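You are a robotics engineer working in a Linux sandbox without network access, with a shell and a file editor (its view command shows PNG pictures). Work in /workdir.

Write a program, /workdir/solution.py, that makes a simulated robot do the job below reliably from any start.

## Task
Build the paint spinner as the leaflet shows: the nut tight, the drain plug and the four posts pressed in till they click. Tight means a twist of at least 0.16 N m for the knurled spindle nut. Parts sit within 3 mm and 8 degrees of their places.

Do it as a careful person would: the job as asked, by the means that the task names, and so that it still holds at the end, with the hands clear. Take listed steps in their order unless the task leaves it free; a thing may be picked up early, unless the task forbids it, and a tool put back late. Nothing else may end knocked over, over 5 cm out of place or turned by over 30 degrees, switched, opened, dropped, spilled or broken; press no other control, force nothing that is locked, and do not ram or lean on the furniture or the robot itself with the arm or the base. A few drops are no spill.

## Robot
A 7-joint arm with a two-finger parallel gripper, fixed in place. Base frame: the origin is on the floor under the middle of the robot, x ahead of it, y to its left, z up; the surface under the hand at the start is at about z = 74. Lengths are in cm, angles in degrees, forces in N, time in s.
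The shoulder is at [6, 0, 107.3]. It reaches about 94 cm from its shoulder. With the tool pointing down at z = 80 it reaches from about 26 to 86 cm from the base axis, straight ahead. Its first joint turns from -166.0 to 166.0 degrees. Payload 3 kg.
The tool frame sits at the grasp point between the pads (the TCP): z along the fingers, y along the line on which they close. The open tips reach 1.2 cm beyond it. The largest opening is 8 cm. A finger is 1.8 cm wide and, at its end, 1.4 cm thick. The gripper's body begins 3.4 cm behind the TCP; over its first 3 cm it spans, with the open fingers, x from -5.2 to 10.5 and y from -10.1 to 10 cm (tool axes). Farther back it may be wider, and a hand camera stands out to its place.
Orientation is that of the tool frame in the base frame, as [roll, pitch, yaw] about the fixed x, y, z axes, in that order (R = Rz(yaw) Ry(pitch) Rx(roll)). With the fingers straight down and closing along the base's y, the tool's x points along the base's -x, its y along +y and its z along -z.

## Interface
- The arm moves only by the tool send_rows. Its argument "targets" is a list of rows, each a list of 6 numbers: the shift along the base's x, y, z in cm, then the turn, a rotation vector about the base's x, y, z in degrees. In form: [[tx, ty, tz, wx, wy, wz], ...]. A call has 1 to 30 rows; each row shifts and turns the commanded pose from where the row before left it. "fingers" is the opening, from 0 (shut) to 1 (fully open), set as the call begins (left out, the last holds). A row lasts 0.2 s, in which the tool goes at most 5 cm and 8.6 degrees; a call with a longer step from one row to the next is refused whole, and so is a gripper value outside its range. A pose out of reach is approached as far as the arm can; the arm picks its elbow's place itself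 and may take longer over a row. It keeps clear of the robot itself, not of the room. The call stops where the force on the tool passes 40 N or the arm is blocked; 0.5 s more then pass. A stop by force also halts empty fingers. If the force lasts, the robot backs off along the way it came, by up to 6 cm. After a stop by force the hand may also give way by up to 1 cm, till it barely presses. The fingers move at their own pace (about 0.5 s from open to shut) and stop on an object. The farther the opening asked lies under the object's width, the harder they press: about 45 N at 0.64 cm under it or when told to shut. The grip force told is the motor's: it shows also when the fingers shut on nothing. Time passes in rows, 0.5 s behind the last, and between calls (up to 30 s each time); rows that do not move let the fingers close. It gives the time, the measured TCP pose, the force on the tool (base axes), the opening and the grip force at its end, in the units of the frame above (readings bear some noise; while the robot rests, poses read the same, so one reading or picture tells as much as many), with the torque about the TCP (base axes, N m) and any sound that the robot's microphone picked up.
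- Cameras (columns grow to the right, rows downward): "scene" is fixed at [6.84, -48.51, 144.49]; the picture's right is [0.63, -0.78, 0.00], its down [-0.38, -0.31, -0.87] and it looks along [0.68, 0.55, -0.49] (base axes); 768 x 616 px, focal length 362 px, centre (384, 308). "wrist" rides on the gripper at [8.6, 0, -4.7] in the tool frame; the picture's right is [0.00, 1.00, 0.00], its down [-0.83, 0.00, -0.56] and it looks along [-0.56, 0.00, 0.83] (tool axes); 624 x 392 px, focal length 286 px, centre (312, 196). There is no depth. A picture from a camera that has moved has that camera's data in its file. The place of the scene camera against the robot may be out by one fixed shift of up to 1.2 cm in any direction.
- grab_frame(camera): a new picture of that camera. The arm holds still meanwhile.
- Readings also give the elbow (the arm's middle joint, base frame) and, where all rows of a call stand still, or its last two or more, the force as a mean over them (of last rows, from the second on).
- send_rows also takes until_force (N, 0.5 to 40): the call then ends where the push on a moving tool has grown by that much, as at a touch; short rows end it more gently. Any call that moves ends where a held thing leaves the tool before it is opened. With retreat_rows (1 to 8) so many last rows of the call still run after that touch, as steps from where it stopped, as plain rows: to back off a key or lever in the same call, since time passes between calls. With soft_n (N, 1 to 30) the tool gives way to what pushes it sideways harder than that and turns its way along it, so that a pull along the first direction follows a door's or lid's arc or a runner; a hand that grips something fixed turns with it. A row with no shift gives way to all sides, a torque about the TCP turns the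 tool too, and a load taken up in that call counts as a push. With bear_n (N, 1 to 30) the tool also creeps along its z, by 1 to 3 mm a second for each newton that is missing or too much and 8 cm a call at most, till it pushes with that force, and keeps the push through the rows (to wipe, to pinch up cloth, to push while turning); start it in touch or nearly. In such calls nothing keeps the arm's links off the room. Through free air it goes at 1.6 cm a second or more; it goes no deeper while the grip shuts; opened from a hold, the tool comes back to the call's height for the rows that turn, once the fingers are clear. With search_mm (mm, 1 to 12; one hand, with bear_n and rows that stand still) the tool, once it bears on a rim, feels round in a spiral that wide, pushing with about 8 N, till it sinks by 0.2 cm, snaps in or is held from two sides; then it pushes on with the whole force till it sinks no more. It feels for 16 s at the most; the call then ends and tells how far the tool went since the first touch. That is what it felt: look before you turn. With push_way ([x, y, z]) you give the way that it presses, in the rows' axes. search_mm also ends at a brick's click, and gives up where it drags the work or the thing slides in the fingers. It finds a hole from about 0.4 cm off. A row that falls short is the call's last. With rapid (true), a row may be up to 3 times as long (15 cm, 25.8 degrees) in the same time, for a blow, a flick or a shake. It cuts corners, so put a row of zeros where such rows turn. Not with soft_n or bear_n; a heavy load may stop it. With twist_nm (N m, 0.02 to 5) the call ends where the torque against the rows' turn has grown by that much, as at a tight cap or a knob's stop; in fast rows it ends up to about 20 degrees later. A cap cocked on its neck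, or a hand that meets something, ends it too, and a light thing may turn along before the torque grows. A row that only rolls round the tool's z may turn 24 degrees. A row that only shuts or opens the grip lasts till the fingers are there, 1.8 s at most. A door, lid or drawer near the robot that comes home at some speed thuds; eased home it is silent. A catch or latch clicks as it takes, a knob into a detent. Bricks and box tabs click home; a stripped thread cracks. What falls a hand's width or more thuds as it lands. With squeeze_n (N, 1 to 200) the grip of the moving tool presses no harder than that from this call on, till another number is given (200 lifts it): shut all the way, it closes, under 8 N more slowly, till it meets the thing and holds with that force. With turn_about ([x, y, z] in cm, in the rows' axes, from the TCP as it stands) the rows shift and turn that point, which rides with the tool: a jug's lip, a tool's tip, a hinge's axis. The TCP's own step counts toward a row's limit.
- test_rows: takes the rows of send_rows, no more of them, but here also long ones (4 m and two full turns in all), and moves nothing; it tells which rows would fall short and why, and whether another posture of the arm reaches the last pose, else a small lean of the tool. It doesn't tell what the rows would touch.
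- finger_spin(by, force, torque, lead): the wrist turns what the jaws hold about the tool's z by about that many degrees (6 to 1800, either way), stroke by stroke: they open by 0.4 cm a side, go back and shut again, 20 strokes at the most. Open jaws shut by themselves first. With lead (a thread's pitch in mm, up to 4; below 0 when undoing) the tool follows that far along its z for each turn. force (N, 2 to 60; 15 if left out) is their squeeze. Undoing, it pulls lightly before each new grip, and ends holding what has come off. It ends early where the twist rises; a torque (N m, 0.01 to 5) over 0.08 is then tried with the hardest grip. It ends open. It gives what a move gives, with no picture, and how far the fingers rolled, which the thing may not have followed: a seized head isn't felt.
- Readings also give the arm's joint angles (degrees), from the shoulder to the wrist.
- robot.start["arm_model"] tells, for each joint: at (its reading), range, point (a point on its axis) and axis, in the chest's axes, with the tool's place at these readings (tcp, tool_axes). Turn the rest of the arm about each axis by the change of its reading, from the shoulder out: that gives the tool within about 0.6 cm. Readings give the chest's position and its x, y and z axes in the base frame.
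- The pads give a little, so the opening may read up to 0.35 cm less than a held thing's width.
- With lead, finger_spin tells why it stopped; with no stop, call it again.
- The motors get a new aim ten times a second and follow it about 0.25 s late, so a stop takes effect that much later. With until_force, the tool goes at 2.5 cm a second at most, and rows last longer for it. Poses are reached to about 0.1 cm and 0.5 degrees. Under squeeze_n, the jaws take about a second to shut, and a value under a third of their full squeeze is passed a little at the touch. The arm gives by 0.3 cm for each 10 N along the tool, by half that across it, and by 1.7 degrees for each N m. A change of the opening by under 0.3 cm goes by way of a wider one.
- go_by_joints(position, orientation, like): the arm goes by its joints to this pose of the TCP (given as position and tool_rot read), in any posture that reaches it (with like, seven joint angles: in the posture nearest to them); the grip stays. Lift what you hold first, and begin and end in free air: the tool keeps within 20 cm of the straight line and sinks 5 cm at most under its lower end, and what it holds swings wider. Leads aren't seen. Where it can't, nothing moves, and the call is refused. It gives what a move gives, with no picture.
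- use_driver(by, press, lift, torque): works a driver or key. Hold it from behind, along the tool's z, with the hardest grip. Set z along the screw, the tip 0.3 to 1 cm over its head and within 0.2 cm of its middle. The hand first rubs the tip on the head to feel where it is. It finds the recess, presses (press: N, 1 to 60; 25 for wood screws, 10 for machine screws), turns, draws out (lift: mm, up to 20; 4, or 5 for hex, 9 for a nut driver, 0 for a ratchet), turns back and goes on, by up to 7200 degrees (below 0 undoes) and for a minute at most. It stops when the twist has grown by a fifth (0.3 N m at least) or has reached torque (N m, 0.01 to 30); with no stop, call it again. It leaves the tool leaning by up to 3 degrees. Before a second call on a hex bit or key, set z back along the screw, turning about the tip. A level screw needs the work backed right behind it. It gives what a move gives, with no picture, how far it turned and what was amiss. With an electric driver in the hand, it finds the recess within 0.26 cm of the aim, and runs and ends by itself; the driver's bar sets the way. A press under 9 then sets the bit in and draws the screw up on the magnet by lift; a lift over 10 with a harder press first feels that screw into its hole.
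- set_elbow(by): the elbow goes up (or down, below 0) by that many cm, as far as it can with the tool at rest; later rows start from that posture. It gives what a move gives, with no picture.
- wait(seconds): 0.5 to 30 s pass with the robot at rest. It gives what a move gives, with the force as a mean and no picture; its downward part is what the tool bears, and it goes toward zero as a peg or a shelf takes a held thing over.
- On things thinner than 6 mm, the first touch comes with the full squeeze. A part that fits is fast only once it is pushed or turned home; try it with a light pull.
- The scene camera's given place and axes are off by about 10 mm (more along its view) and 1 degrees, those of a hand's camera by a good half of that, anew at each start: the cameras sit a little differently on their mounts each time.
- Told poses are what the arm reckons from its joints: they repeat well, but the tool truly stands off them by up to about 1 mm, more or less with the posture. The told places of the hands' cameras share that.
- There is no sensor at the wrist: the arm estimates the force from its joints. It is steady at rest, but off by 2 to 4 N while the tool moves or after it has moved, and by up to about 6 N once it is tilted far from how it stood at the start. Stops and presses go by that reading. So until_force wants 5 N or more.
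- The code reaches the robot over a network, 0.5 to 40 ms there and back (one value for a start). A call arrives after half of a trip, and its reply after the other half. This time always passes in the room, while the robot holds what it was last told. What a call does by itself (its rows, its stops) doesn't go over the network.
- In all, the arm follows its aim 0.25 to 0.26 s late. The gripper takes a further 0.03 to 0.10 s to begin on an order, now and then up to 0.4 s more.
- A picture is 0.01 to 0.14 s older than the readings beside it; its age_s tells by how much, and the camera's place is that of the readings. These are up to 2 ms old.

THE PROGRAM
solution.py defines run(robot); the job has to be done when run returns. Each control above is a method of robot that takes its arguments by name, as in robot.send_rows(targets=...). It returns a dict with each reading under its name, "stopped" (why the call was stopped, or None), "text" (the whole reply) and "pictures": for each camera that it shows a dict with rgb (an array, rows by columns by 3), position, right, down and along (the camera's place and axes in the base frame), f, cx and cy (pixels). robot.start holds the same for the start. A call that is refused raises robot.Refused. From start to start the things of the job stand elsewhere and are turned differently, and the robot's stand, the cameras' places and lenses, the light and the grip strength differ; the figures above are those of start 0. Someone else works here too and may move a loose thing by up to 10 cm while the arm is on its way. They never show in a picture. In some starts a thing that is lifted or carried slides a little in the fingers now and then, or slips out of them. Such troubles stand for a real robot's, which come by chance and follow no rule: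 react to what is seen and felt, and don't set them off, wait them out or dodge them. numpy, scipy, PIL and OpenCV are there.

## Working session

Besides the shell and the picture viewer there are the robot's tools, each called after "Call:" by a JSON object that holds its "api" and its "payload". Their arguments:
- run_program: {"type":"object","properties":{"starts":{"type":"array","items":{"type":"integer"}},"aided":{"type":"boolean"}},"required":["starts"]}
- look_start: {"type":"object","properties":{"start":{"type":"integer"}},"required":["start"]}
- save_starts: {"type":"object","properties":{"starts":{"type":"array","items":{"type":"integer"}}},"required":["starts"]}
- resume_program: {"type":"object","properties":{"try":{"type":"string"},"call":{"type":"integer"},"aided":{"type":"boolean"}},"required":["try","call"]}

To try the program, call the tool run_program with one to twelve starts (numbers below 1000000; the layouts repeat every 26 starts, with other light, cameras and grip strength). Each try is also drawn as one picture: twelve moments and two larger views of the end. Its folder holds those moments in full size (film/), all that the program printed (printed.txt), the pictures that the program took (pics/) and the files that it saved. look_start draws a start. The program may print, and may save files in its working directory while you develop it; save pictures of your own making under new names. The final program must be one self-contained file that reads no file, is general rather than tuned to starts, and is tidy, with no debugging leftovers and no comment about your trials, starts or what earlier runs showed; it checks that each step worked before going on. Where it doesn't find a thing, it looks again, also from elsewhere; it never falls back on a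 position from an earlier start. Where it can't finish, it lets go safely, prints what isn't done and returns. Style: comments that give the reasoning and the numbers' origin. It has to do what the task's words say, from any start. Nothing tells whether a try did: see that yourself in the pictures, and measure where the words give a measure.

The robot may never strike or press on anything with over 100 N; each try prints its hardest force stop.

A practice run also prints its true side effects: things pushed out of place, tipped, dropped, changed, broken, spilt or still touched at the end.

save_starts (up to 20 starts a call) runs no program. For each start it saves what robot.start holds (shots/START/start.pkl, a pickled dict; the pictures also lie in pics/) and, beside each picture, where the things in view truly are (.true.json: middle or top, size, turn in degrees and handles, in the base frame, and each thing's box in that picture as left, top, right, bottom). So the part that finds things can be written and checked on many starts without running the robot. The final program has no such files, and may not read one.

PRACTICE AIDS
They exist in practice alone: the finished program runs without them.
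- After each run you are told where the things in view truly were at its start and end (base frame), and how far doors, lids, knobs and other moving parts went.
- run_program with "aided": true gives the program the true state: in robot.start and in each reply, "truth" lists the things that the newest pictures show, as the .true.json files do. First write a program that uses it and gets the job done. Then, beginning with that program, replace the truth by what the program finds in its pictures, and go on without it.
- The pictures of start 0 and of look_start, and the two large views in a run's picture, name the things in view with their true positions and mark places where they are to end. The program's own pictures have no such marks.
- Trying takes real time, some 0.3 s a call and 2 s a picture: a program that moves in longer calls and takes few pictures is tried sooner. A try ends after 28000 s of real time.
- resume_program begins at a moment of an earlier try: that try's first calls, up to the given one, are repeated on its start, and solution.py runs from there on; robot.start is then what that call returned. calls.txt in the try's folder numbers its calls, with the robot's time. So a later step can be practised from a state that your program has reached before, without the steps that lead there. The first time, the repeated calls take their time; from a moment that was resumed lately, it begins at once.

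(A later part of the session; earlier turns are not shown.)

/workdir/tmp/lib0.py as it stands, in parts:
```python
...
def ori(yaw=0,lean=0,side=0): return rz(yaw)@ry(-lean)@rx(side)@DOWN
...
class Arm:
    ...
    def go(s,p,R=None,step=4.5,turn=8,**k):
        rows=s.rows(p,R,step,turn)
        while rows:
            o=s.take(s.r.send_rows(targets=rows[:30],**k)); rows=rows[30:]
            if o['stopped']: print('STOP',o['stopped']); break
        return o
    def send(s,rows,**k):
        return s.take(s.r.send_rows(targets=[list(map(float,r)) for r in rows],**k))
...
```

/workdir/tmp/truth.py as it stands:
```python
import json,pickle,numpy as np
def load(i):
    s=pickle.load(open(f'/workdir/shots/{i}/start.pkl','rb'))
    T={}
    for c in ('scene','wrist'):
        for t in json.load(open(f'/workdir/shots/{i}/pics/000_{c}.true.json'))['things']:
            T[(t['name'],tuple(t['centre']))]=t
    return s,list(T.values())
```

View /workdir/tmp/a.png

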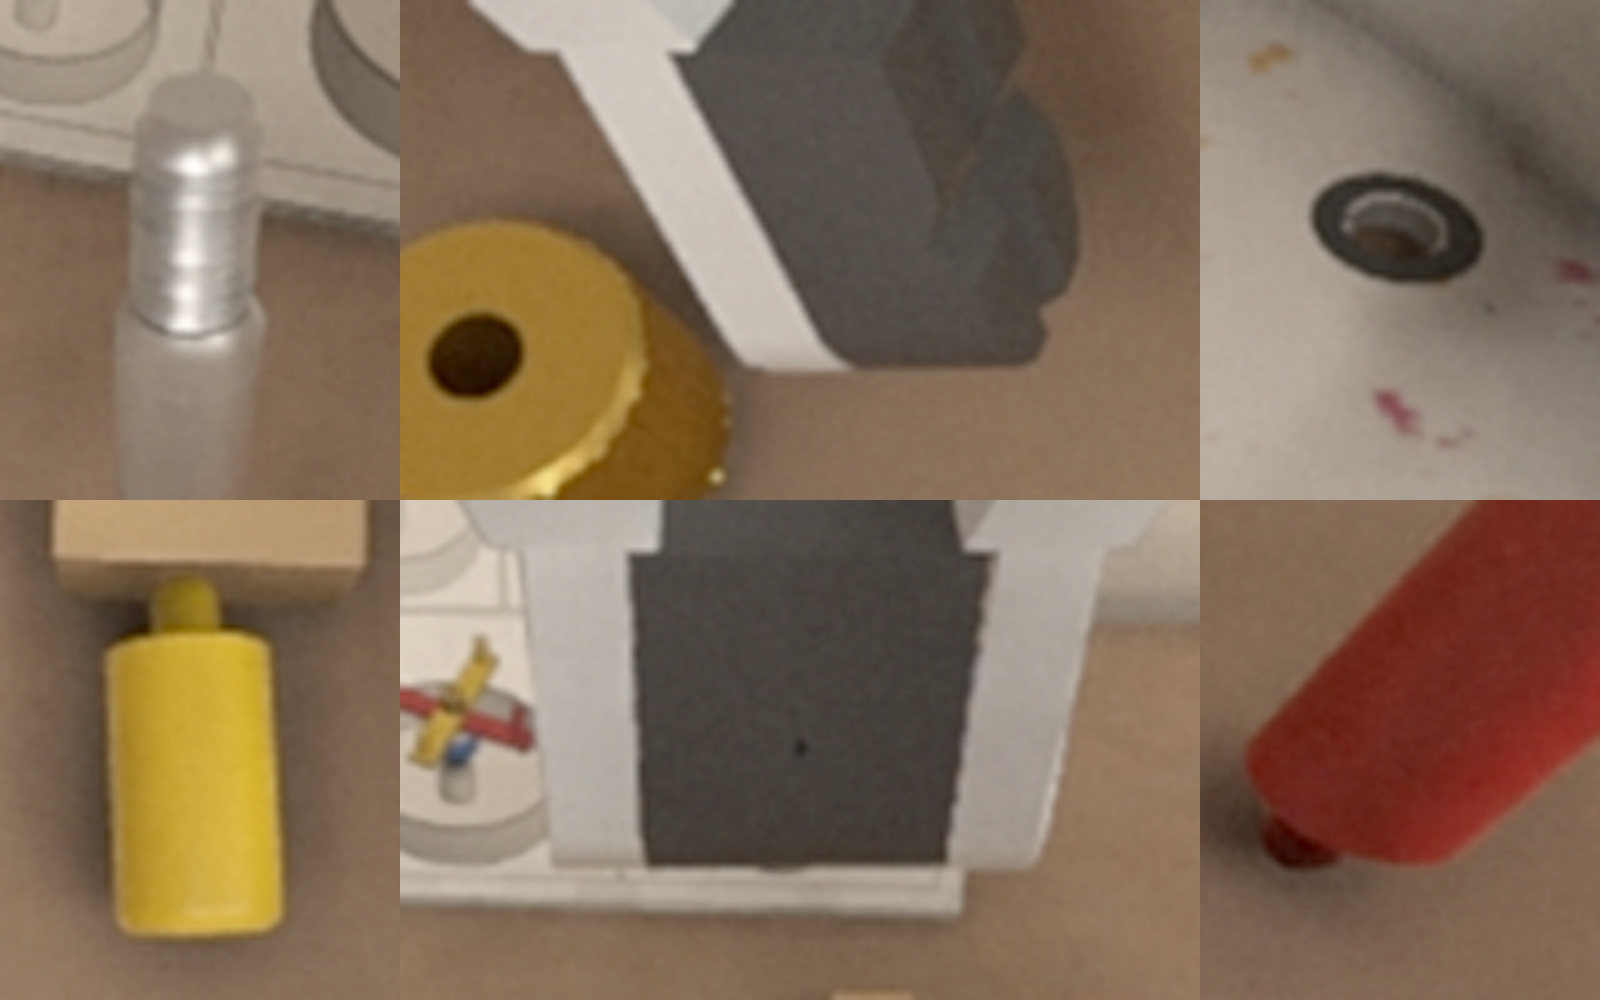

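```bash
mkdir -p /workdir/src; cd /workdir; cat > src/a_head.py <<'E'
"""Builds the paint spinner of the leaflet with a 7-joint arm and its hand camera.

Order (the leaflet's): bowl, drain plug, sleeve, bearing, shield, hub, red arm, yellow arm
across it, washer, nut, and each post into the arm of its own colour.

Things are found by colour, then measured by laying the edges of their known shapes on the
edges in the pictures. The same fit tells how a part sits in the fingers and whether it has
come to sit at its place. Lengths are in cm, angles in degrees, forces in N.
"""
import cv2
import numpy as np
from scipy import ndimage
from scipy.spatial.transform import Rotation

X, Y, Z = np.eye(3)


# ---------------------------------------------------------------- geometry

def turn(vector):
    """The matrix of a rotation vector."""
    return cv2.Rodrigues(np.radians(np.asarray(vector, float)))[0]


def turn_of(matrix):
    return Rotation.from_matrix(matrix).as_rotvec(degrees=True)


def length(v):
    return np.linalg.norm(v, axis=-1)


def unit(v):
    v = np.asarray(v, float)
    return v / np.maximum(length(v), 1e-9)[..., None]


def heading(v):
    return np.degrees(np.arctan2(v[1], v[0]))


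def toward(angle):
    return turn(Z * angle)[:, 0]


def wrap(angle, period=360):
    return (angle + period / 2) % period - period / 2


def angle_between(a, b):
    return np.degrees(np.arctan2(length(np.cross(a, b)), np.dot(a, b)))


def swing(a, b):
    """The smallest rotation that takes direction a to direction b."""
    axis = np.cross(a, b)
    if length(axis) < 1e-9:
        axis = np.cross(a, X if abs(a[0]) < 0.9 else Y)
    return turn(unit(axis) * angle_between(a, b))


class Pose:
    """A frame: its origin p, and its axes as the columns of R."""

    def __init__(self, p=(0, 0, 0), R=np.eye(3)):
        self.p, self.R = np.array(p, float), np.array(R, float)

    def __matmul__(self, other):
        return Pose(self.out(other.p), self.R @ other.R)

    def out(self, points):
        return np.asarray(points) @ self.R.T + self.p

    def into(self, points):
        return (np.asarray(points) - self.p) @ self.R

    def inverse(self):
        return Pose(-self.p @ self.R, self.R.T)

    def shifted(self, by):
        return Pose(self.p + by, self.R)

    @property
    def axis(self):
        return self.R[:, 2]

    @property
    def tilt(self):
        return angle_between(self.axis, Z)

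    @property
    def yaw(self):
        return heading(self.R[:, 0])


def upright(p, yaw=0.0):
    return Pose(p, turn(Z * yaw))


E
cat > src/b_shape.py <<'E'
# ---------------------------------------------------------------- shapes

class Shape:
    """A solid made of drums and blocks less its bores, with the edges that a picture shows.

    Its frame has z along the axis and the origin in the middle of the underside.
    """

    def __init__(self, spacing=0.15):
        self.spacing = spacing
        self.solids, self.bores, self.walls = [], [], []
        self.points, self.tangents = np.zeros((0, 3)), np.zeros((0, 3))
        self.weights = np.zeros(0)

    def edge(self, points, tangents, weight):
        if weight:
            self.points = np.vstack([self.points, points])
            self.tangents = np.vstack([self.tangents, np.broadcast_to(tangents, points.shape)])
            self.weights = np.r_[self.weights, np.full(len(points), float(weight))]
        return self

    def circle(self, r, z, weight=1, at=(0, 0)):
        a = np.linspace(0, 2 * np.pi, int(np.clip(2 * np.pi * r / self.spacing, 28, 120)), False)
        radial = np.c_[np.cos(a), np.sin(a), 0 * a]
        return self.edge(radial * r + [*at, z], np.cross(Z, radial), weight)

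    def line(self, a, b, weight=1):
        a, b = np.array(a, float), np.array(b, float)
        n = int(np.clip(length(b - a) / self.spacing, 4, 50))
        return self.edge(a + np.outer((np.arange(n) + 1) / (n + 1), b - a), unit(b - a), weight)

    def rectangle(self, half, z, weight=1):
        corners = [(half[0] * i, half[1] * j, z) for i, j in ((1, 1), (-1, 1), (-1, -1), (1, -1))]
        for k in range(4):
            self.line(corners[k - 1], corners[k], weight)
        return self

    def drum(self, r, z0, z1, low=0.5, top=1, wall=1, bevel=0.0):
        """A cylinder; low, top and wall say how much its rims and its outline count."""
        self.solids.append((r, z0, z1, (0, 0)))
        if wall:
            n = int(np.clip((z1 - z0) / self.spacing, 3, 30))
            self.walls.append((r, np.linspace(z0, z1, n + 2)[1:-1], wall))
        return self.circle(r - bevel, z0 + bevel, low).circle(r - bevel, z1 - bevel, top)

    def block(self, half, z0, z1, low=0.5, top=1, wall=1):
        self.solids.append((half, z0, z1, (0, 0)))
        for i, j in ((1, 1), (-1, 1), (-1, -1), (1, -1)):
            self.line((half[0] * i, half[1] * j, z0), (half[0] * i, half[1] * j, z1), wall)
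        return self.rectangle(half, z0, low).rectangle(half, z1, top)

    def bore(self, size, z0, z1, at=(0, 0), top=1, low=0.5):
        """A round or square hole through the solids given so far."""
        self.bores.append(((size, z0 - 0.01, z1 + 0.01, at), len(self.solids)))
        if np.isscalar(size):
            return self.circle(size, z1, top, at).circle(size, z0, low, at)
        return self.rectangle(size, z1, top).rectangle(size, z0, low)

    @staticmethod
    def prism_gap(prism, points):
        size, z0, z1, at = prism
        x, y, z = points[..., 0] - at[0], points[..., 1] - at[1], points[..., 2]
        if np.isscalar(size):
            side = np.sqrt(x * x + y * y) - size
        else:
            side = np.maximum(abs(x) - size[0], abs(y) - size[1])
        return side, np.maximum(z0 - z, z - z1)

    def gap(self, points):
        """About how far the points are from the solid; below 0 inside it."""
        best = np.full(points.shape[:-1], np.inf)
        for k, solid in enumerate(self.solids):
            gap = np.maximum(*self.prism_gap(solid, points))
            for bore, count in self.bores:
                if k < count:
                    gap = np.maximum(gap, -self.prism_gap(bore, points)[0])
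            best = np.minimum(best, gap)
        return best

    @property
    def height(self):
        return max(solid[2] for solid in self.solids)

    @property
    def radius(self):
        return max(np.linalg.norm(solid[0]) for solid in self.solids)

    def hides(self, points, eye, margin=-0.07):
        """Which points the solid hides from the eye (all in the shape's frame)."""
        way = unit(eye - points)
        ball = np.hypot(self.radius, self.height / 2) + max(margin, 0)
        offset = Z * self.height / 2 - points
        along = np.sum(offset * way, -1)
        chord = np.sqrt(np.maximum(ball ** 2 - np.sum(offset ** 2, -1) + along ** 2, 0))
        first, last = np.maximum(along - chord, 0), np.minimum(along + chord, length(eye - points))
        hidden = last > first
        if hidden.any():
            share = np.linspace(0, 1, int(np.clip(ball * 12, 24, 90))) ** 1.5
            steps = first[hidden, None] + (last - first)[hidden, None] * share
            probes = points[hidden, None] + way[hidden, None] * steps[..., None]
            hidden[hidden] = self.gap(probes.astype(np.float32)).min(1) < margin
        return hidden

    def outline(self, eye):
        """The edge points that the eye sees, with their tangents and weights."""
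        points, tangents, weights = [self.points], [self.tangents], [self.weights]
        for r, heights, weight in self.walls:
            if length(eye[:2]) > r * 1.2:
                spread = np.degrees(np.arccos(r / length(eye[:2])))
                for side in (-spread, spread):
                    points.append(toward(heading(eye) + side) * r + np.outer(heights, Z))
                    tangents.append(np.tile(Z, (len(heights), 1)))
                    weights.append(np.full(len(heights), float(wall_share(eye) * weight)))
        points, tangents, weights = np.vstack(points), np.vstack(tangents), np.hstack(weights)
        seen = ~self.hides(points, eye)
        return points[seen], tangents[seen], weights[seen]


def wall_share(eye):
    """A wall seen almost end on covers few pixels, and counts for less."""
    return min(1.0, 1.5 * length(eye[:2]) / length(eye))


E
cat > src/d_fit.py <<'E'
# ---------------------------------------------------------------- pictures

# The hand camera's told place in the tool frame; its axes are right, down and along.
MOUNT = Pose((8.58, 0, -4.71), np.array([(0, 1, 0), (-0.827, 0, -0.5622), (-0.5622, 0, 0.827)]).T)


class Lens:
    """How the camera truly differs from what it is told to be."""

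    def __init__(self):
        self.values = np.zeros(8)  # shift (3), turn (3), focal length and barrel, in per cent

    def correct(self, told):
        return told @ Pose(self.values[:3], turn(self.values[3:6]))


class View:
    """A picture and where it was taken from."""

    def __init__(self, picture, lens, opening=None):
        self.rgb = np.asarray(picture["rgb"], np.uint8)
        axes = np.array([picture[key] for key in ("right", "down", "along")], float).T
        self.told = Pose(picture["position"], Rotation.from_matrix(axes).as_matrix())
        self.tool = self.told @ MOUNT.inverse()
        self.f, self.centre = picture["f"], np.array([picture["cx"], picture["cy"]]) - 0.5
        self.lens, self.opening = lens, opening
        self.smooth = cv2.GaussianBlur(self.rgb.astype(np.float32), (0, 0), 0.7)
        self.screens = []  # (shape, pose) of things that may stand in the line of sight

    @property
    def camera(self):
        return self.lens.correct(self.told)

    def pixels(self, points):
        q = self.camera.into(points)
        flat = q[..., :2] / np.maximum(q[..., 2:], 0.5)
        zoom, barrel = self.lens.values[6:] / 100
        spread = np.minimum(np.sum(flat ** 2, -1, keepdims=True), 2.5)
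        return self.centre + self.f * flat * (1 + zoom + barrel * spread)

    def ray(self, pixel):
        flat = (np.asarray(pixel, float) - self.centre) / self.f
        zoom, barrel = self.lens.values[6:] / 100
        flat = flat / (1 + zoom + barrel * np.sum(flat ** 2, -1, keepdims=True))
        return unit(np.concatenate([flat, np.ones_like(flat[..., :1])], -1)) @ self.camera.R.T

    def on_level(self, pixel, z):
        """Where the pixels' rays meet the height z."""
        ray, eye = self.ray(pixel), self.camera.p
        return eye + ray * ((z - eye[2]) / np.minimum(ray[..., 2:], -0.02))

    def shows(self, points, border=4):
        """Which points lie in the picture, and not behind a finger."""
        points = np.atleast_2d(points)
        pixels = self.pixels(points)
        size = np.array(self.rgb.shape[1::-1])
        seen = np.all((pixels > border) & (pixels < size - 1 - border), -1)
        seen &= self.camera.into(points)[:, 2] > 2
        at = np.round(pixels[seen]).astype(int)
        seen[seen] = ~self.fingers()[at[:, 1], at[:, 0]]
        return seen

    def fingers(self):
        """The pixels that the fingers cover."""
        mask = np.zeros(self.rgb.shape[:2], np.uint8)
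        if self.opening is not None:
            for side in (-1, 1):
                corners = [(x, side * (self.opening / 2 + y), z) for x in (-1.0, 1.0)
                           for y, z in ((0, 1.15), (1.5, 1.15), (0, -3), (2.6, -3))]
                hull = cv2.convexHull(np.round(self.pixels(self.tool.out(corners))).astype(np.int32))
                cv2.fillConvexPoly(mask, hull, 1)
                cv2.polylines(mask, [hull], True, 1, 3)
        return mask > 0

    def colours(self, pixels):
        grid = np.asarray(pixels, np.float32)
        return cv2.remap(self.smooth, grid, None, cv2.INTER_LINEAR, borderMode=cv2.BORDER_REPLICATE)

    def contrast(self, pixels, normals, offsets):
        """How sharply the colour changes across the normals, as a share of the brightness."""
        probes = pixels[:, None] + normals[:, None] * offsets[None, :, None]
        step = normals[:, None] * 0.75
        ahead, behind = self.colours(probes + step), self.colours(probes - step)
        level = (ahead + behind).mean((1, 2))[:, None] / 2 + 25
        return length(ahead - behind) / level

    def outline(self, shape, pose):
        """The shape's visible edge points (own frame), their pixels, normals and weights."""
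        eye = self.camera.p
        points, tangents, weights = shape.outline(pose.into(eye))
        world = pose.out(points)
        seen = self.shows(world)
        for screen, place in self.screens:
            if screen is not shape and seen.any():
                seen[seen] = ~screen.hides(place.into(world[seen]), place.into(eye), 0.0)
        points, tangents, weights = points[seen], tangents[seen], weights[seen]
        pixels = self.pixels(world[seen])
        along = unit(self.pixels(pose.out(points + 0.01 * tangents)) - pixels)
        return points, pixels, along[:, ::-1] * [1, -1], weights

    def match(self, shape, pose, reach):
        """Pairs the shape's edge points with the picture's edges within reach (pixels)."""
        points, pixels, normals, weights = self.outline(shape, pose)
        if not len(points):
            return points, pixels, normals, weights, weights
        offsets = np.arange(-reach - 0.5, reach + 0.6, 0.5)
        c = self.contrast(pixels, normals, offsets)
        left, mid, right = c[:, :-2], c[:, 1:-1], c[:, 2:]
        clear = np.clip((mid - FAINT_EDGE) / (CLEAR_EDGE - FAINT_EDGE), 0, 1)
        merit = ((mid >= left) & (mid > right)) * (clear + mid) * np.exp(-(offsets[1:-1] / reach) ** 2)
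        row, best = np.arange(len(points)), merit.argmax(1)
        left, mid, right = left[row, best], mid[row, best], right[row, best]
        fine = np.clip(0.25 * (right - left) / np.maximum(2 * mid - left - right, 1e-6), -0.25, 0.25)
        found = pixels + normals * (offsets[best + 1] + fine)[:, None]
        return points, found, normals, weights * clear[row, best] * (merit[row, best] > 0), weights


FAINT_EDGE, CLEAR_EDGE = 0.025, 0.10  # contrast of the pictures' grain, and of a plain edge


def solve(residuals, start, spread, scale, rounds=3):
    """Robust Gauss-Newton. The values are drawn to 0 with the given standard deviations."""
    values, free = np.array(start, float), np.flatnonzero(np.asarray(spread) > 0)
    prior = np.diag(1 / np.asarray(spread, float)[free] ** 2)
    for _ in range(rounds):
        r, w = residuals(values)
        J = np.array([(residuals(values + 1e-3 * np.eye(len(values))[k])[0] - r) / 1e-3 for k in free])
        w = w / (1 + (r / scale) ** 2) ** 2
        values[free] -= np.linalg.solve((J * w) @ J.T + prior, (J * w) @ r + prior @ values[free])
    return values


E
cat > tmp/measure.py <<'E'
import pickle,sys
for f in ('a_head','b_shape','d_fit'): exec(open(f'/workdir/src/{f}.py').read())
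np.set_printoptions(precision=3,suppress=True,linewidth=160)
L=pickle.load(open('runs/004_start2/log.pkl','rb'))
lens=Lens(); V=[View(l['cam'],lens,l['o']['grip_width']) for l in L]
def F(i,x,y): # sheet coords -> pixel
    return np.array([623-(x-624*(i%3)),391-(y-392*((i%15)//3))])
obs=[(7,951.5,861,(39.2,-5.5,75.5)),(8,1572.5,974.5,(39.2,-5.5,75.5)),(9,326.5,1247,(52.1,-28.8,75)),(10,945,1367,(52.1,-28.8,75)),(13,951,1637.5,(70.4,-38.8,77.15)),(14,1569.5,1759,(70.4,-38.8,77.15)),(15,328.5,69.5,(76.4,-22.3,74.2)),(16,945,222,(76.4,-22.3,74.2)),(11,1739,1357,(76.4,-22.3,74.2)),(31,953,71,(62.4,-22.5,75.4)),(32,1570.5,192,(62.4,-22.5,75.4)),(32,1813,370,(52.1,-28.8,75)),(10,699,1247,(62.4,-22.5,75.4)),(20,1792.5,678,(62.4,-22.5,75.4)),(25,1134.5,1404,(39.2,-5.5,75.5)),(39,320.5,1359.5,(69,18,88.9)),(34,954,451.5,(69,18,88.9))]
def res(v):
    lens.values=v
    r=np.hstack([V[i].pixels(np.array(P))-F(i,x,y) for i,x,y,P in obs]); return r,np.ones(len(r))
v=solve(res,np.zeros(8),[1,1,1,2,2,2,3,3],100,6); print(v,res(v)[0])
pickle.dump(v,open('tmp/lens2.pkl','wb'))
# rough heights on the foot's axis
for i,x,y in ((36,321,808),(36,320,870),(34,953,494),(34,947,606),(35,1566,508)):
    zs=np.arange(74,90,.02); p=V[i].pixels(np.c_[0*zs+69,0*zs+18,zs]); print(i,zs[np.argmin(length(p-F(i,x,y)))])
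for i,x,y,z in ((30,328,115,75.6),(22,893,1008,75.6),(21,253,923,75.6),(30,297,157,75.6),(30,358,158,75.6),(21,198,972,75.6),(21,297,972,75.6),(33,476,605,75.6),(33,501,609,75.6),(33,489,622,75.6),(33,493,669,75.6),(33,497,728,75.6),(22,893,896,75.6),(6,424,899,74.4),(4,1014,572,74.4),(18,317,418,76.2),(22,1041,901,76.2),(18,302,565,76.2),(18,346,563,76.2),(18,302,608,76.2),(18,249,507,75.4),(18,250,527,75.4),(22,980,887,75.4),(22,977,906,75.4),(22,1176,903,75.4),(32,1539,28,75.4),(32,1557,23,75.4),(32,1566,98,75.4),(32,1587,92,75.4)):
    print(i,x,y,V[i].on_level(F(i,x,y),z))
E
python tmp/measure.py
```

```text
[ 0.527 -0.105  1.236  0.259 -0.111  0.032  0.333  0.024] [-0.512  1.44  -0.184  0.652 -0.182 -0.312  0.306 -1.112  0.542  0.31   0.383 -0.371  1.195  0.44   0.726  0.343  1.148 -0.685 -1.383  0.05  -1.22  -0.891
  0.467 -1.306  0.362 -0.276  0.568  0.97  -0.74   0.937 -2.848  0.484  0.788 -0.846]
36 80.0399999999988
36 76.27999999999955
34 87.41999999999733
34 79.95999999999881
35 79.83999999999884
30 328 115 [58.415  1.418 75.6  ]
22 893 1008 [58.444  1.406 75.6  ]
21 253 923 [58.258  1.375 75.6  ]
30 297 157 [56.391  2.756 75.6  ]
30 358 158 [56.428  0.037 75.6  ]
21 198 972 [56.375  2.734 75.6  ]
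21 297 972 [56.316 -0.034 75.6  ]
33 476 605 [81.98   2.828 75.6  ]
33 501 609 [82.204  0.153 75.6  ]
33 489 622 [80.127  1.542 75.6  ]
33 493 669 [74.783  1.467 75.6  ]
33 497 728 [69.299  1.478 75.6  ]
22 893 896 [63.902  1.437 75.6  ]
6 424 899 [78.417 47.681 74.4  ]
4 1014 572 [78.283 47.623 74.4  ]
18 317 418 [79.209 -6.45  76.2  ]
22 1041 901 [63.259 -5.546 76.2  ]
18 302 565 [72.227 -5.158 76.2  ]
18 346 563 [72.146 -7.051 76.2  ]
18 302 608 [70.383 -5.003 76.2  ]
18 249 507 [75.456 -2.882 75.4  ]
18 250 527 [74.459 -2.874 75.4  ]
22 980 887 [64.409 -2.873 75.4  ]
22 977 906 [63.408 -2.682 75.4  ]
22 1176 903 [ 63.409 -12.58   75.4  ]
32 1539 28 [ 70.257 -24.045  75.4  ]
32 1557 23 [ 70.189 -24.93   75.4  ]
32 1566 98 [ 66.518 -23.903  75.4  ]
32 1587 92 [ 66.436 -24.896  75.4  ]
```

```bash
cd /workdir; cat > src/c_parts.py <<'E'
# The parts' sizes were measured in close pictures.
TABLE = 74.0
ARM_HOLE = 8.0      # from an arm's middle to each post's hole
DRAIN_HOLE = 9.4    # from the bowl's middle to its drain
BOWL_FLOOR = 0.4
HUB_FLANGE = 1.6


def pin(r, height, peg_r, peg):
    return Shape(0.1).drum(peg_r, 0, peg, 0.3, 0, 0.3).drum(r, peg, height, 1, 1, 1, bevel=0.04)


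def spinner_arm():
    shape = Shape().block((9.5, 1.4), 0, 0.8).bore((0.95, 0.95), 0, 0.8)
    for x in (-ARM_HOLE, ARM_HOLE):
        shape.bore(0.35, 0, 0.8, (x, 0), low=0)
    return shape


def post_rack():
    shape = Shape().block((12.9, 1.4), 0, 1.6, low=0.3)
    for x in (-10.9, -5.45, 0, 5.45, 10.9):
        shape.bore(0.35 if x else 0.55, 0, 1.6, (x, 0), low=0)
    return shape


SHAPES = {
    "foot": Shape().drum(8, 0, 2, 0.3, 1, 0.5).drum(1.5, 2, 6, 0.3).drum(0.5, 6, 13.4, 0, 0)
                   .drum(0.4, 13.4, 14.9, 0, 0.5, bevel=0.04),
    "bowl": Shape().drum(12, 0, 5).bore(11.7, 0, 5, low=0).drum(11.8, 0, BOWL_FLOOR, 0, 0, 0)
                   .drum(1.95, BOWL_FLOOR, 4, 0).bore(1.55, 0, 4, low=0),
    "drain": Shape().drum(0.9, -0.3, 0, 0, 1, 0).circle(0.55, 0, 0.3),
    "plug": pin(0.8, 2.7, 0.5, 0.5),
    "sleeve": Shape().drum(1.1, 0, 1.5).bore(0.55, 0, 1.5, low=0),
    "bearing": Shape().drum(1.5, 0, 1, 0.3, 0.5).bore(0.55, 0, 1, low=0).circle(1.25, 1).circle(0.8, 1),
    "shield": Shape().drum(2.7, 0, 0.9).drum(1.8, 0.9, 1.3, 0, 0.3, 0).bore(0.55, 0, 1.3, low=0),
    "hub": Shape().drum(1.9, 0, HUB_FLANGE, 0.3).block((0.9, 0.9), HUB_FLANGE, 3.15)
                  .bore(0.55, 0, 3.15, low=0),
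    "red arm": spinner_arm(),
    "yellow arm": spinner_arm(),
    "washer": Shape().drum(1.4, 0, 0.2, 0.3, 1, 0).bore(0.55, 0, 0.2, low=0.3),
    "nut": Shape().drum(1.4, 0, 1.4, bevel=0.04).bore(0.41, 0, 1.4, low=0),
    "red post": pin(0.75, 4.1, 0.3, 0.7),
    "yellow post": pin(0.75, 3.3, 0.3, 0.7),
    "rack": post_rack(),
}


E
cat > tmp/dev.py <<'E'
def draw(view,items,s=4,pad=12,size=300,crop=True):
    im=cv2.cvtColor(view.rgb,cv2.COLOR_RGB2BGR); im=(255*(im/255.)**0.75).astype(np.uint8)
    P=[view.outline(sh,po)[1] for sh,po in items]; P=np.vstack(P) if P else np.zeros((0,2))
    if not crop:
        for p in P: cv2.circle(im,tuple(int(x) for x in np.round(p)),0,(0,255,0),-1)
        return im[::-1,::-1].copy()
    if not len(P): return np.zeros((size,size,3),np.uint8)
    c=(P.min(0)+P.max(0))/2; h=(P.max(0)-P.min(0)).max()/2+pad; s=size/2/h
    M=np.array([[-s,0,size/2+s*c[0]],[0,-s,size/2+s*c[1]]])
    im=cv2.warpAffine(im,M,(size,size),flags=cv2.INTER_CUBIC)
    for p in P@M[:,:2].T+M[:,2]: cv2.circle(im,tuple(int(x) for x in np.round(p)),0,(0,255,0),-1)
    return im
def grid(ims,cols,out):
    ims=list(ims)
    while len(ims)%cols: ims.append(ims[0]*0)
    cv2.imwrite(out,np.vstack([np.hstack(ims[i:i+cols]) for i in range(0,len(ims),cols)]))
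E
cat > tmp/measure2.py <<'E'
import pickle,sys,time
for f in ('src/a_head','src/b_shape','src/c_parts','src/d_fit','tmp/dev'): exec(open(f'/workdir/{f}.py').read())
np.set_printoptions(precision=3,suppress=True,linewidth=160)
L=pickle.load(open('runs/004_start2/log.pkl','rb'))
lens=Lens(); lens.values=pickle.load(open('tmp/lens2.pkl','rb')); V=[View(l['cam'],lens,l['o']['grip_width']) for l in L]
O=[('foot',(69,18,74),0,[3,23,24,33,34,35,36,37,38,39]),('bowl',(70.5,52.8,74),0,[4,5,6,38,33]),('drain',(78.4,47.7,74.4),0,[4,5,6]),('sleeve',(39.2,-5.5,74),0,[7,8,25,26]),('bearing',(52.1,-28.8,74),0,[9,10,32]),
('shield',(85.4,-20,74),0,[11,12,16,37]),('hub',(70.4,-38.8,74),-89,[13,14]),('washer',(76.4,-22.3,74),0,[11,12,15,16,20]),('red arm',(71.3,-6,75.4),-3,[17,18,19,20,21,22,12,37,39]),('plug',(59.7,-1,74),0,[21,22,30,37,39]),
('red post',(54.9,15,74),0,[23,24,35,36,37,38,39]),('red post',(43,.1,74),0,[8,25,26,27,28]),('yellow post',(41.5,9,74),0,[25,26,27,28]),('nut',(62.4,-22.5,74),0,[10,20,31,32]),('rack',(69.3,1.45,74),0.3,[17,18,21,22,24,29,30,33,34,35,37,39])]
rk={};zk={}
def key(n,P):
    if 'arm' in n or n=='rack': return np.full(len(P),-1),np.array([zk.setdefault((n,round(z,2)),len(zk)) if z>0.01 and abs(z-SHAPES[n].height)<1e-3 else -1 for z in P[:,2]])
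    S=SHAPES[n]; rs=np.round(length(S.points[:,:2]),3); u,c=np.unique(rs,return_counts=True); good=set(u[c>=28])|{round(w[0],3) for w in S.walls}
    u,c=np.unique(np.round(S.points[:,2],3),return_counts=True); gz=set(u[c>=20])-{0.0}
    return (np.array([rk.setdefault((n,r),len(rk)) if r in good else -1 for r in np.round(length(P[:,:2]),3)]),np.array([zk.setdefault((n,z),len(zk)) if z in gz else -1 for z in np.round(P[:,2],3)]))
N=len(O); NV=len(V)
x=np.zeros(8+4*N+120+3*NV); x[:8]=lens.values
def pose(x,k): o=O[k]; d=x[8+4*k:12+4*k]; return upright(np.array(o[1])+d[:3],o[2]+d[3])
for reach in (6,4,3,2.5,2):
    lens.values=x[:8]; M=[]
    def res1(x,m):
        k,i,P,T,n,w,ri,zi=m
        dr=np.r_[x[8+4*N:8+4*N+60],0][ri]; dz=np.r_[x[8+4*N+60:8+4*N+120],0][zi]
        Q=P+unit(P*[1,1,0])*dr[:,None]+Z*dz[:,None]
        return np.sum((V[i].pixels(pose(x,k).out(Q)+x[-3*NV:].reshape(-1,3)[i])-T)*n,1)
    for k,o in enumerate(O):
        for i in o[3]:
            P,T,n,w,_=V[i].match(SHAPES[o[0]],pose(x,k).shifted(x[-3*NV:].reshape(-1,3)[i]),reach)
            if len(P): M.append((k,i,P,T,n,w,*key(o[0],P)))
    def res(x):
        lens.values=x[:8]; return np.hstack([res1(x,m) for m in M]),np.hstack([m[5] for m in M])
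    x=solve(res,x,[1,1,1,2,2,2,3,3]+[.3,.3,.3,2]*N+[.3]*120+[0.01]*3*NV,reach/1.5,2)
    r,w=res(x); print(reach,x[:8],np.sum(abs(r)*w)/w.sum())
for k,o in enumerate(O): print(o[0],x[8+4*k:12+4*k],' r:',[(float(a[1]),round(float(a[1]+x[8+4*N+j]),3)) for a,j in rk.items() if a[0]==o[0]],' z:',[(float(a[1]),round(float(a[1]+x[8+4*N+60+j]),3)) for a,j in zk.items() if a[0]==o[0]])
print(x[-3*NV:].reshape(-1,3).std(0))
pickle.dump(x[:8],open('tmp/lens2b.pkl','wb'))
ims=[draw(V[i],[(SHAPES[o[0]],pose(x,k).shifted(x[-3*NV:].reshape(-1,3)[i]))]) for k,o in enumerate(O) for i in o[3] if (o[0],i) in [('foot',34),('foot',36),('drain',6),('sleeve',7),('bearing',9),('shield',12),('hub',13),('washer',15),('plug',21),('red post',23),('nut',31),('bowl',4)]]
grid(ims,4,'tmp/a.png')
E
time python tmp/measure2.py
```

```text
6 [ 0.468 -0.159  1.285  0.003 -0.007  0.015  0.158  0.04 ] 0.6559566383645528
4 [ 0.453 -0.156  1.278 -0.036  0.013 -0.013  0.145 -0.03 ] 0.5974766796502919
3 [ 0.449 -0.152  1.282 -0.044  0.019 -0.019  0.134 -0.102] 0.5879921550126243
2.5 [ 0.445 -0.148  1.287 -0.044  0.024 -0.018  0.094 -0.112] 0.5787691466563046
2 [ 0.441 -0.152  1.294 -0.055  0.03  -0.019  0.052 -0.102] 0.5436335660672659
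foot [ 0.008 -0.098  0.141 -0.124]  r: [(8.0, 7.951), (1.5, 1.486), (0.36, 0.311), (0.5, 0.491), (0.4, 0.393)]  z: [(2.0, 1.754), (6.0, 5.865), (14.86, 14.782)]
bowl [-0.007 -0.097  0.27  -0.061]  r: [(12.0, 11.997), (11.7, 11.687), (1.95, 2.005), (1.55, 1.538)]  z: [(5.0, 4.814), (4.0, 3.783)]
drain [-0.01  -0.02   0.095  0.001]  r: [(0.9, 1.0), (0.55, 0.616)]  z: []
sleeve [ 0.002 -0.019  0.023  0.008]  r: [(1.1, 1.086), (0.55, 0.538)]  z: [(1.5, 1.46)]
bearing [ 0.025 -0.083  0.003 -0.002]  r: [(1.5, 1.493), (0.55, 0.535), (1.25, 1.234), (0.8, 0.809)]  z: [(1.0, 1.0)]
shield [-0.045 -0.088  0.031  0.016]  r: [(2.7, 2.702), (1.8, 1.795), (0.55, 0.502)]  z: [(0.9, 0.776), (1.3, 1.275)]
hub [ 0.097 -0.131 -0.049 -0.541]  r: [(1.9, 1.916), (1.273, 1.261), (0.55, 0.546)]  z: [(1.6, 1.558), (3.15, 3.112)]
washer [ 0.032 -0.089  0.172 -0.019]  r: [(1.4, 1.389), (0.55, 0.537)]  z: [(0.2, 0.048)]
red arm [-0.031 -0.061  0.038 -0.224]  r: []  z: [(0.8, 0.74)]
plug [-0.002 -0.083  0.106 -0.002]  r: [(0.5, 0.532), (0.76, 0.764), (0.8, 0.781)]  z: [(0.54, 0.502), (2.66, 2.591)]
red post [ 0.036 -0.063  0.117  0.002]  r: [(0.3, 0.298), (0.71, 0.711), (0.75, 0.725)]  z: [(0.74, 0.584), (4.06, 3.992)]
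red post [ 0.004 -0.068  0.109 -0.001]  r: [(0.3, 0.298), (0.71, 0.711), (0.75, 0.725)]  z: [(0.74, 0.584), (4.06, 3.992)]
yellow post [ 0.035 -0.089 -0.101  0.002]  r: [(0.3, 0.319), (0.71, 0.736), (0.75, 0.747)]  z: [(0.74, 0.795), (3.26, 3.292)]
nut [ 0.041 -0.024 -0.002 -0.008]  r: [(1.36, 1.344), (0.41, 0.415), (1.4, 1.416)]  z: [(0.04, 0.002), (1.36, 1.395), (1.4, 1.399)]
rack [ 0.161 -0.041  0.009 -0.24 ]  r: []  z: [(1.6, 1.426)]
[0.007 0.008 0.007]
real	0m38.654s
user	0m38.861s
sys	0m1.324s
```

View /workdir/tmp/a.png

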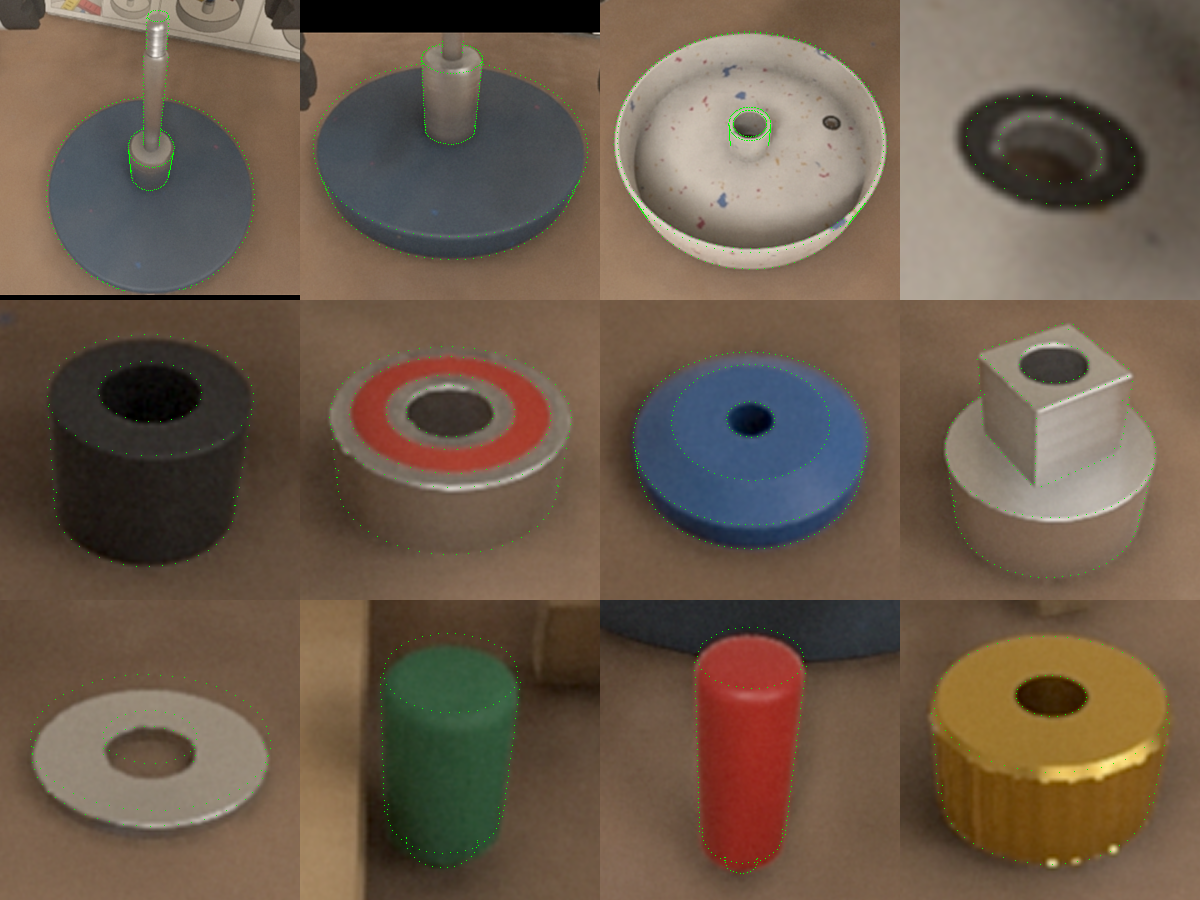

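```bash
cd /workdir; cat > tmp/maps.py <<'E'
import sys; sys.path.insert(0,'tmp')
from truth import *; import cv2
ims=[]
col={'splash':(230,230,230),'spacer':(0,0,0),'ball':(120,120,255),'paint':(255,100,0),'spinner':(160,160,160),'wide':(255,255,0),'red':(0,0,255),'yellow':(0,255,255),'drain':(0,200,0),'knurled':(0,140,220),'cast':(100,50,0)}
for i in range(26):
    s,T=load(i); im=np.full((330,470,3),(70,95,125),np.uint8); k=3
    arm=[t for t in T if t['name']=='red spinner arm'][0]
    px=lambda p:(int(235-k*p[1]+ (k*15)),int(330-k*p[0]))
    cv2.circle(im,px((6,0)),int(78.5*k),(200,200,200),1)
    for t in T:
        c=col[t['name'].split()[0]]
        if 'arm' in t['name']:
            d=np.array([np.cos(np.radians(t['yaw'])),np.sin(np.radians(t['yaw']))])*8.5
            cv2.line(im,px(t['centre'][:2]+d),px(t['centre'][:2]-d),c,7)
        else: cv2.circle(im,px(t['centre']),int(t['size'][0]/2*k+.5),c,-1)
    cv2.putText(im,str(i),(5,25),0,.8,(255,255,255),2); ims.append(im)
ims+=[ims[0]*0]*2
cv2.imwrite('tmp/a.png',np.vstack([np.hstack(ims[i:i+4]) for i in range(0,28,4)]))
E
python tmp/maps.py
cat tmp/lib0.py > tmp/lib1.py; cat >> tmp/lib1.py <<'E'
def brief(tag,o):
    keep={k:v for k,v in o.items() if k not in('text','truth','pictures','chest position','chest axes','elbow','joint angles',"joints allow a turn about the tool's z of",'arm_model') and v is not None}
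    print(tag,' '.join(f'{k[:5]}={v}' for k,v in keep.items()))
class Job(Arm):
    def __init__(s,robot):
        s.T={}; s.log=[]; super().__init__(robot)
    def take(s,o):
        super().take(o); s.tr(o); return o
    def tr(s,o):
        seen={}
        for t in o.get('truth',[]): seen.setdefault(t['name'],[]).append(t)
        s.T.update(seen)
    def get(s,n,k=0): return [v for kk,v in s.T.items() if n in kk][0][k]
    def say(s,n):
        for t in [v for kk,v in s.T.items() if n in kk][0]: print('   TRUE',n,t['centre'],t['yaw'],t['tilt'],t['foot_top_z'])
    def snap(s,tag,cam='wrist'):
        o=s.r.grab_frame(camera=cam); s.tr(o)
        s.log.append(dict(tag=tag,cam=o['pictures'][cam],o={k:v for k,v in s.o.items() if k!='pictures'},truth=o.get('truth')))
        pickle.dump(s.log,open('log.pkl','wb'))
    def up(s,z): return s.go([s.p[0],s.p[1],z])
    def exact(s,p,R=None,**k):
        s.go(p,R,**k); return s.go(p,R)
Z0=[[0]*6]
E
cat tmp/lib1.py > solution.py; cat >> solution.py <<'E'
def run(robot):
    a=Job(robot)
    F=np.array(a.get('foot')['centre']); B=np.array(a.get('bowl')['centre'])
    R=ori(90)   # fingers close along x
    g=np.array([-11.85,0,0])
    a.go([*(B+g)[:2],90],R,fingers=0.4)
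    a.exact([*(B+g)[:2],77.6],R); a.snap('pre')
    brief('close',a.send(Z0*3,fingers=0)); a.say('bowl'); a.snap('closed')
    brief('lift',a.go(a.p+[0,0,3],step=1)); a.snap('lift'); a.say('bowl')
    brief('wait',a.take(robot.wait(seconds=2)));a.say('bowl')
    a.go(a.p+[0,0,14.5],step=2)
    brief('over',a.exact([*(F+g)[:2],a.p[2]],R,step=2)); a.snap('over'); a.say('bowl')
    brief('down',a.go([*a.p[:2],85],R,step=1,until_force=8)); a.snap('down'); a.say('bowl')
    d=F-a.get('bowl')['centre']; d[2]=0
    a.exact(a.p+d,R); a.say('bowl')
    for k in range(12):
        o=a.send([[0,0,-.5,0,0,0]],until_force=10); brief('dn',o); a.say('bowl')
        if o['stopped'] or o['force'][2]>8: break
    a.snap('seat'); a.snap('seat','scene')
    print('done')
E
```

```text
(no output)
```

Call:
{"api": "run_program", "payload": {"starts": [17], "aided": true}}

```text
start 17: the program ran to its end; ended at 33 s after 31 calls; force stops 0; side effects: spin bowl is still touched; picture: runs/005_start17/film.png
truly, at the start (base frame, cm): splash bowl middle [53.2, 37.2, 76.5], turned -107.0 degrees; spacer sleeve middle [48.1, -4.2, 74.7], turned 83.0 degrees; ball bearing middle [48.7, -31.5, 74.5], turned 96.0 degrees; paint shield middle [77.0, -31.4, 74.6], turned -150.0 degrees; spinner hub middle [47.8, -24.5, 75.6], turned -121.0 degrees; wide washer middle [68.4, -28.6, 74.1], turned -69.0 degrees; red spinner arm middle [72.4, -14.3, 75.8], turned -5.0 degrees; yellow spinner arm middle [69.5, -20.8, 75.8], turned 0.0 degrees; drain plug middle [54.8, 5.2, 75.3], turned 65.0 degrees; red canvas post middle [57.7, -24.4, 76.0], turned 90.0 degrees; red canvas post middle [78.1, -2.7, 76.0], turned -78.0 degrees; yellow canvas post middle [56.2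, -10.8, 75.6], turned 163.0 degrees; yellow canvas post middle [94.1, -11.4, 75.6], turned -30.0 degrees; knurled spindle nut middle [53.6, -0.4, 74.7], turned -60.0 degrees; cast spinner foot middle [69.0, 8.0, 81.4], turned -90.0 degrees
truly, at the end (base frame, cm): splash bowl middle [69.1, 7.9, 78.5], turned -109.0 degrees; spacer sleeve middle [48.1, -4.2, 74.7], turned 83.0 degrees; ball bearing middle [48.7, -31.5, 74.5], turned 96.0 degrees; paint shield middle [77.0, -31.4, 74.6], turned -150.0 degrees; spinner hub middle [47.8, -24.5, 75.6], turned -121.0 degrees; wide washer middle [68.4, -28.6, 74.1], turned -69.0 degrees; red spinner arm middle [72.4, -14.3, 75.8], turned -5.0 degrees; yellow spinner arm middle [69.5, -20.8, 75.8], turned 0.0 degrees; drain plug middle [54.8, 5.2, 75.3], turned 65.0 degrees; red canvas post middle [57.7, -24.4, 76.0], turned 90.0 degrees; red canvas post middle [78.1, -2.7, 76.0], turned -78.0 degrees; yellow canvas post middle [56.2, -10.8, 75.6], turned 163.0 degrees; yellow canvas post middle [94.1, -11.4, 75.6], turned -30.0 degrees; knurled spindle nut middle [53.6, -0.4, 74.7], turned -60.0 degrees; cast spinner foot middle [69.0, 8.0, 81.4], turned -90.0 degrees; leaflet middle [96.0, 14.7, 87.3], turned -75.0 degrees
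14, 0.49, 0.02] grip_=0.38 finge=26.4
   TRUE bowl [68.9, 7.9, 83.3] -109.0 1 [80.6, 86.1]
dn clock=25.5 posit=[57.23, 8.34, 84.11] tool_=[179.9, -0.1, -90.4] force=[1.4, 0.8, -5.3] torqu=[0.03, 0.6, 0.14] grip_=0.38 finge=27.0
   TRUE bowl [69.0, 7.9, 82.9] -109.0 1 [80.2, 85.6]
dn clock=26.2 posit=[57.17, 8.37, 83.58] tool_=[179.8, -0.2, -90.4] force=[0.5, -0.1, -4.2] torqu=[0.01, 0.48, 0.03] grip_=0.38 finge=27.0
   TRUE bowl [68.9, 7.9, 82.4] -109.0 1 [79.6, 85.1]
dn clock=26.9 posit=[57.23, 8.35, 83.07] tool_=[179.8, -0.2, -90.4] force=[0.8, 1.1, -5.0] torqu=[-0.19, 0.48, 0.12] grip_=0.38 finge=27.2
   TRUE bowl [69.0, 7.9, 81.9] -109.0 1 [79.2, 84.6]
dn clock=27.6 posit=[57.19, 8.35, 82.57] tool_=[179.8, -0.2, -90.4] force=[1.1, 1.4, -3.7] torqu=[-0.21, 0.51, 0.09] grip_=0.38 finge=26.9
   TRUE bowl [69.0, 7.9, 81.4] -109.0 1 [78.7, 84.1]
dn clock=28.3 posit=[57.19, 8.32, 82.11] tool_=[179.9, -0.1, -90.4] force=[1.1, 0.5, -5.5] torqu=[-0.13, 0.58, 0.13] grip_=0.38 finge=26.9
   TRUE bowl [69.0, 7.9, 80.9] -109.0 1 [78.2, 83.6]
dn clock=29.0 posit=[57.16, 8.34, 81.59] tool_=[179.8, -0.1, -90.4] force=[1.8, 1.1, -4.2] torqu=[-0.1, 0.55, 0.05] grip_=0.38 finge=27.4
   TRUE bowl [68.9, 7.9, 80.4] -109.0 1 [77.7, 83.1]
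dn clock=29.7 posit=[57.14, 8.35, 81.08] tool_=[179.8, -0.1, -90.3] force=[2.5, 1.7, -4.1] torqu=[-0.12, 0.5, -0.01] grip_=0.38 finge=27.3
   TRUE bowl [68.9, 8.0, 79.9] -109.0 1 [77.1, 82.6]
dn clock=30.4 posit=[57.16, 8.33, 80.6] tool_=[179.9, -0.1, -90.4] force=[0.7, -0.4, -3.3] torqu=[-0.07, 0.48, 0.07] grip_=0.38 finge=27.1
   TRUE bowl [69.0, 7.9, 79.4] -109.0 1 [76.7, 82.1]
dn clock=31.1 posit=[57.18, 8.31, 80.05] tool_=[179.8, -0.2, -90.4] force=[0.1, 0.7, -4.3] torqu=[-0.18, 0.34, 0.06] grip_=0.38 finge=27.4
   TRUE bowl [69.0, 7.9, 78.8] -109.0 1 [76.1, 81.6]
dn clock=31.8 posit=[57.19, 8.3, 79.63] tool_=[-179.9, -0.2, -90.4] force=[-1.0, -0.2, -2.4] torqu=[-0.04, 0.19, 0.1] grip_=0.38 finge=27.0
   TRUE bowl [69.0, 7.9, 78.5] -109.0 0 [76.0, 81.1]
dn stopp=stopped in row 1: the force on the tool changed by as much as was asked; the commanded pose now lies on the row's line, as far along as the tool got clock=32.9 posit=[57.25, 8.39, 79.54] tool_=[-179.7, -0.2, -90.5] force=[0.2, -0.2, -1.8] torqu=[-0.15, 0.19, 0.01] grip_=0.38 finge=26.5 stopp=the force on the tool changed by as much as was asked; the commanded pose now lies on the row's line, as far along as the tool got
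   TRUE bowl [69.1, 7.9, 78.5] -109.0 0 [76.0, 81.0]
done
```

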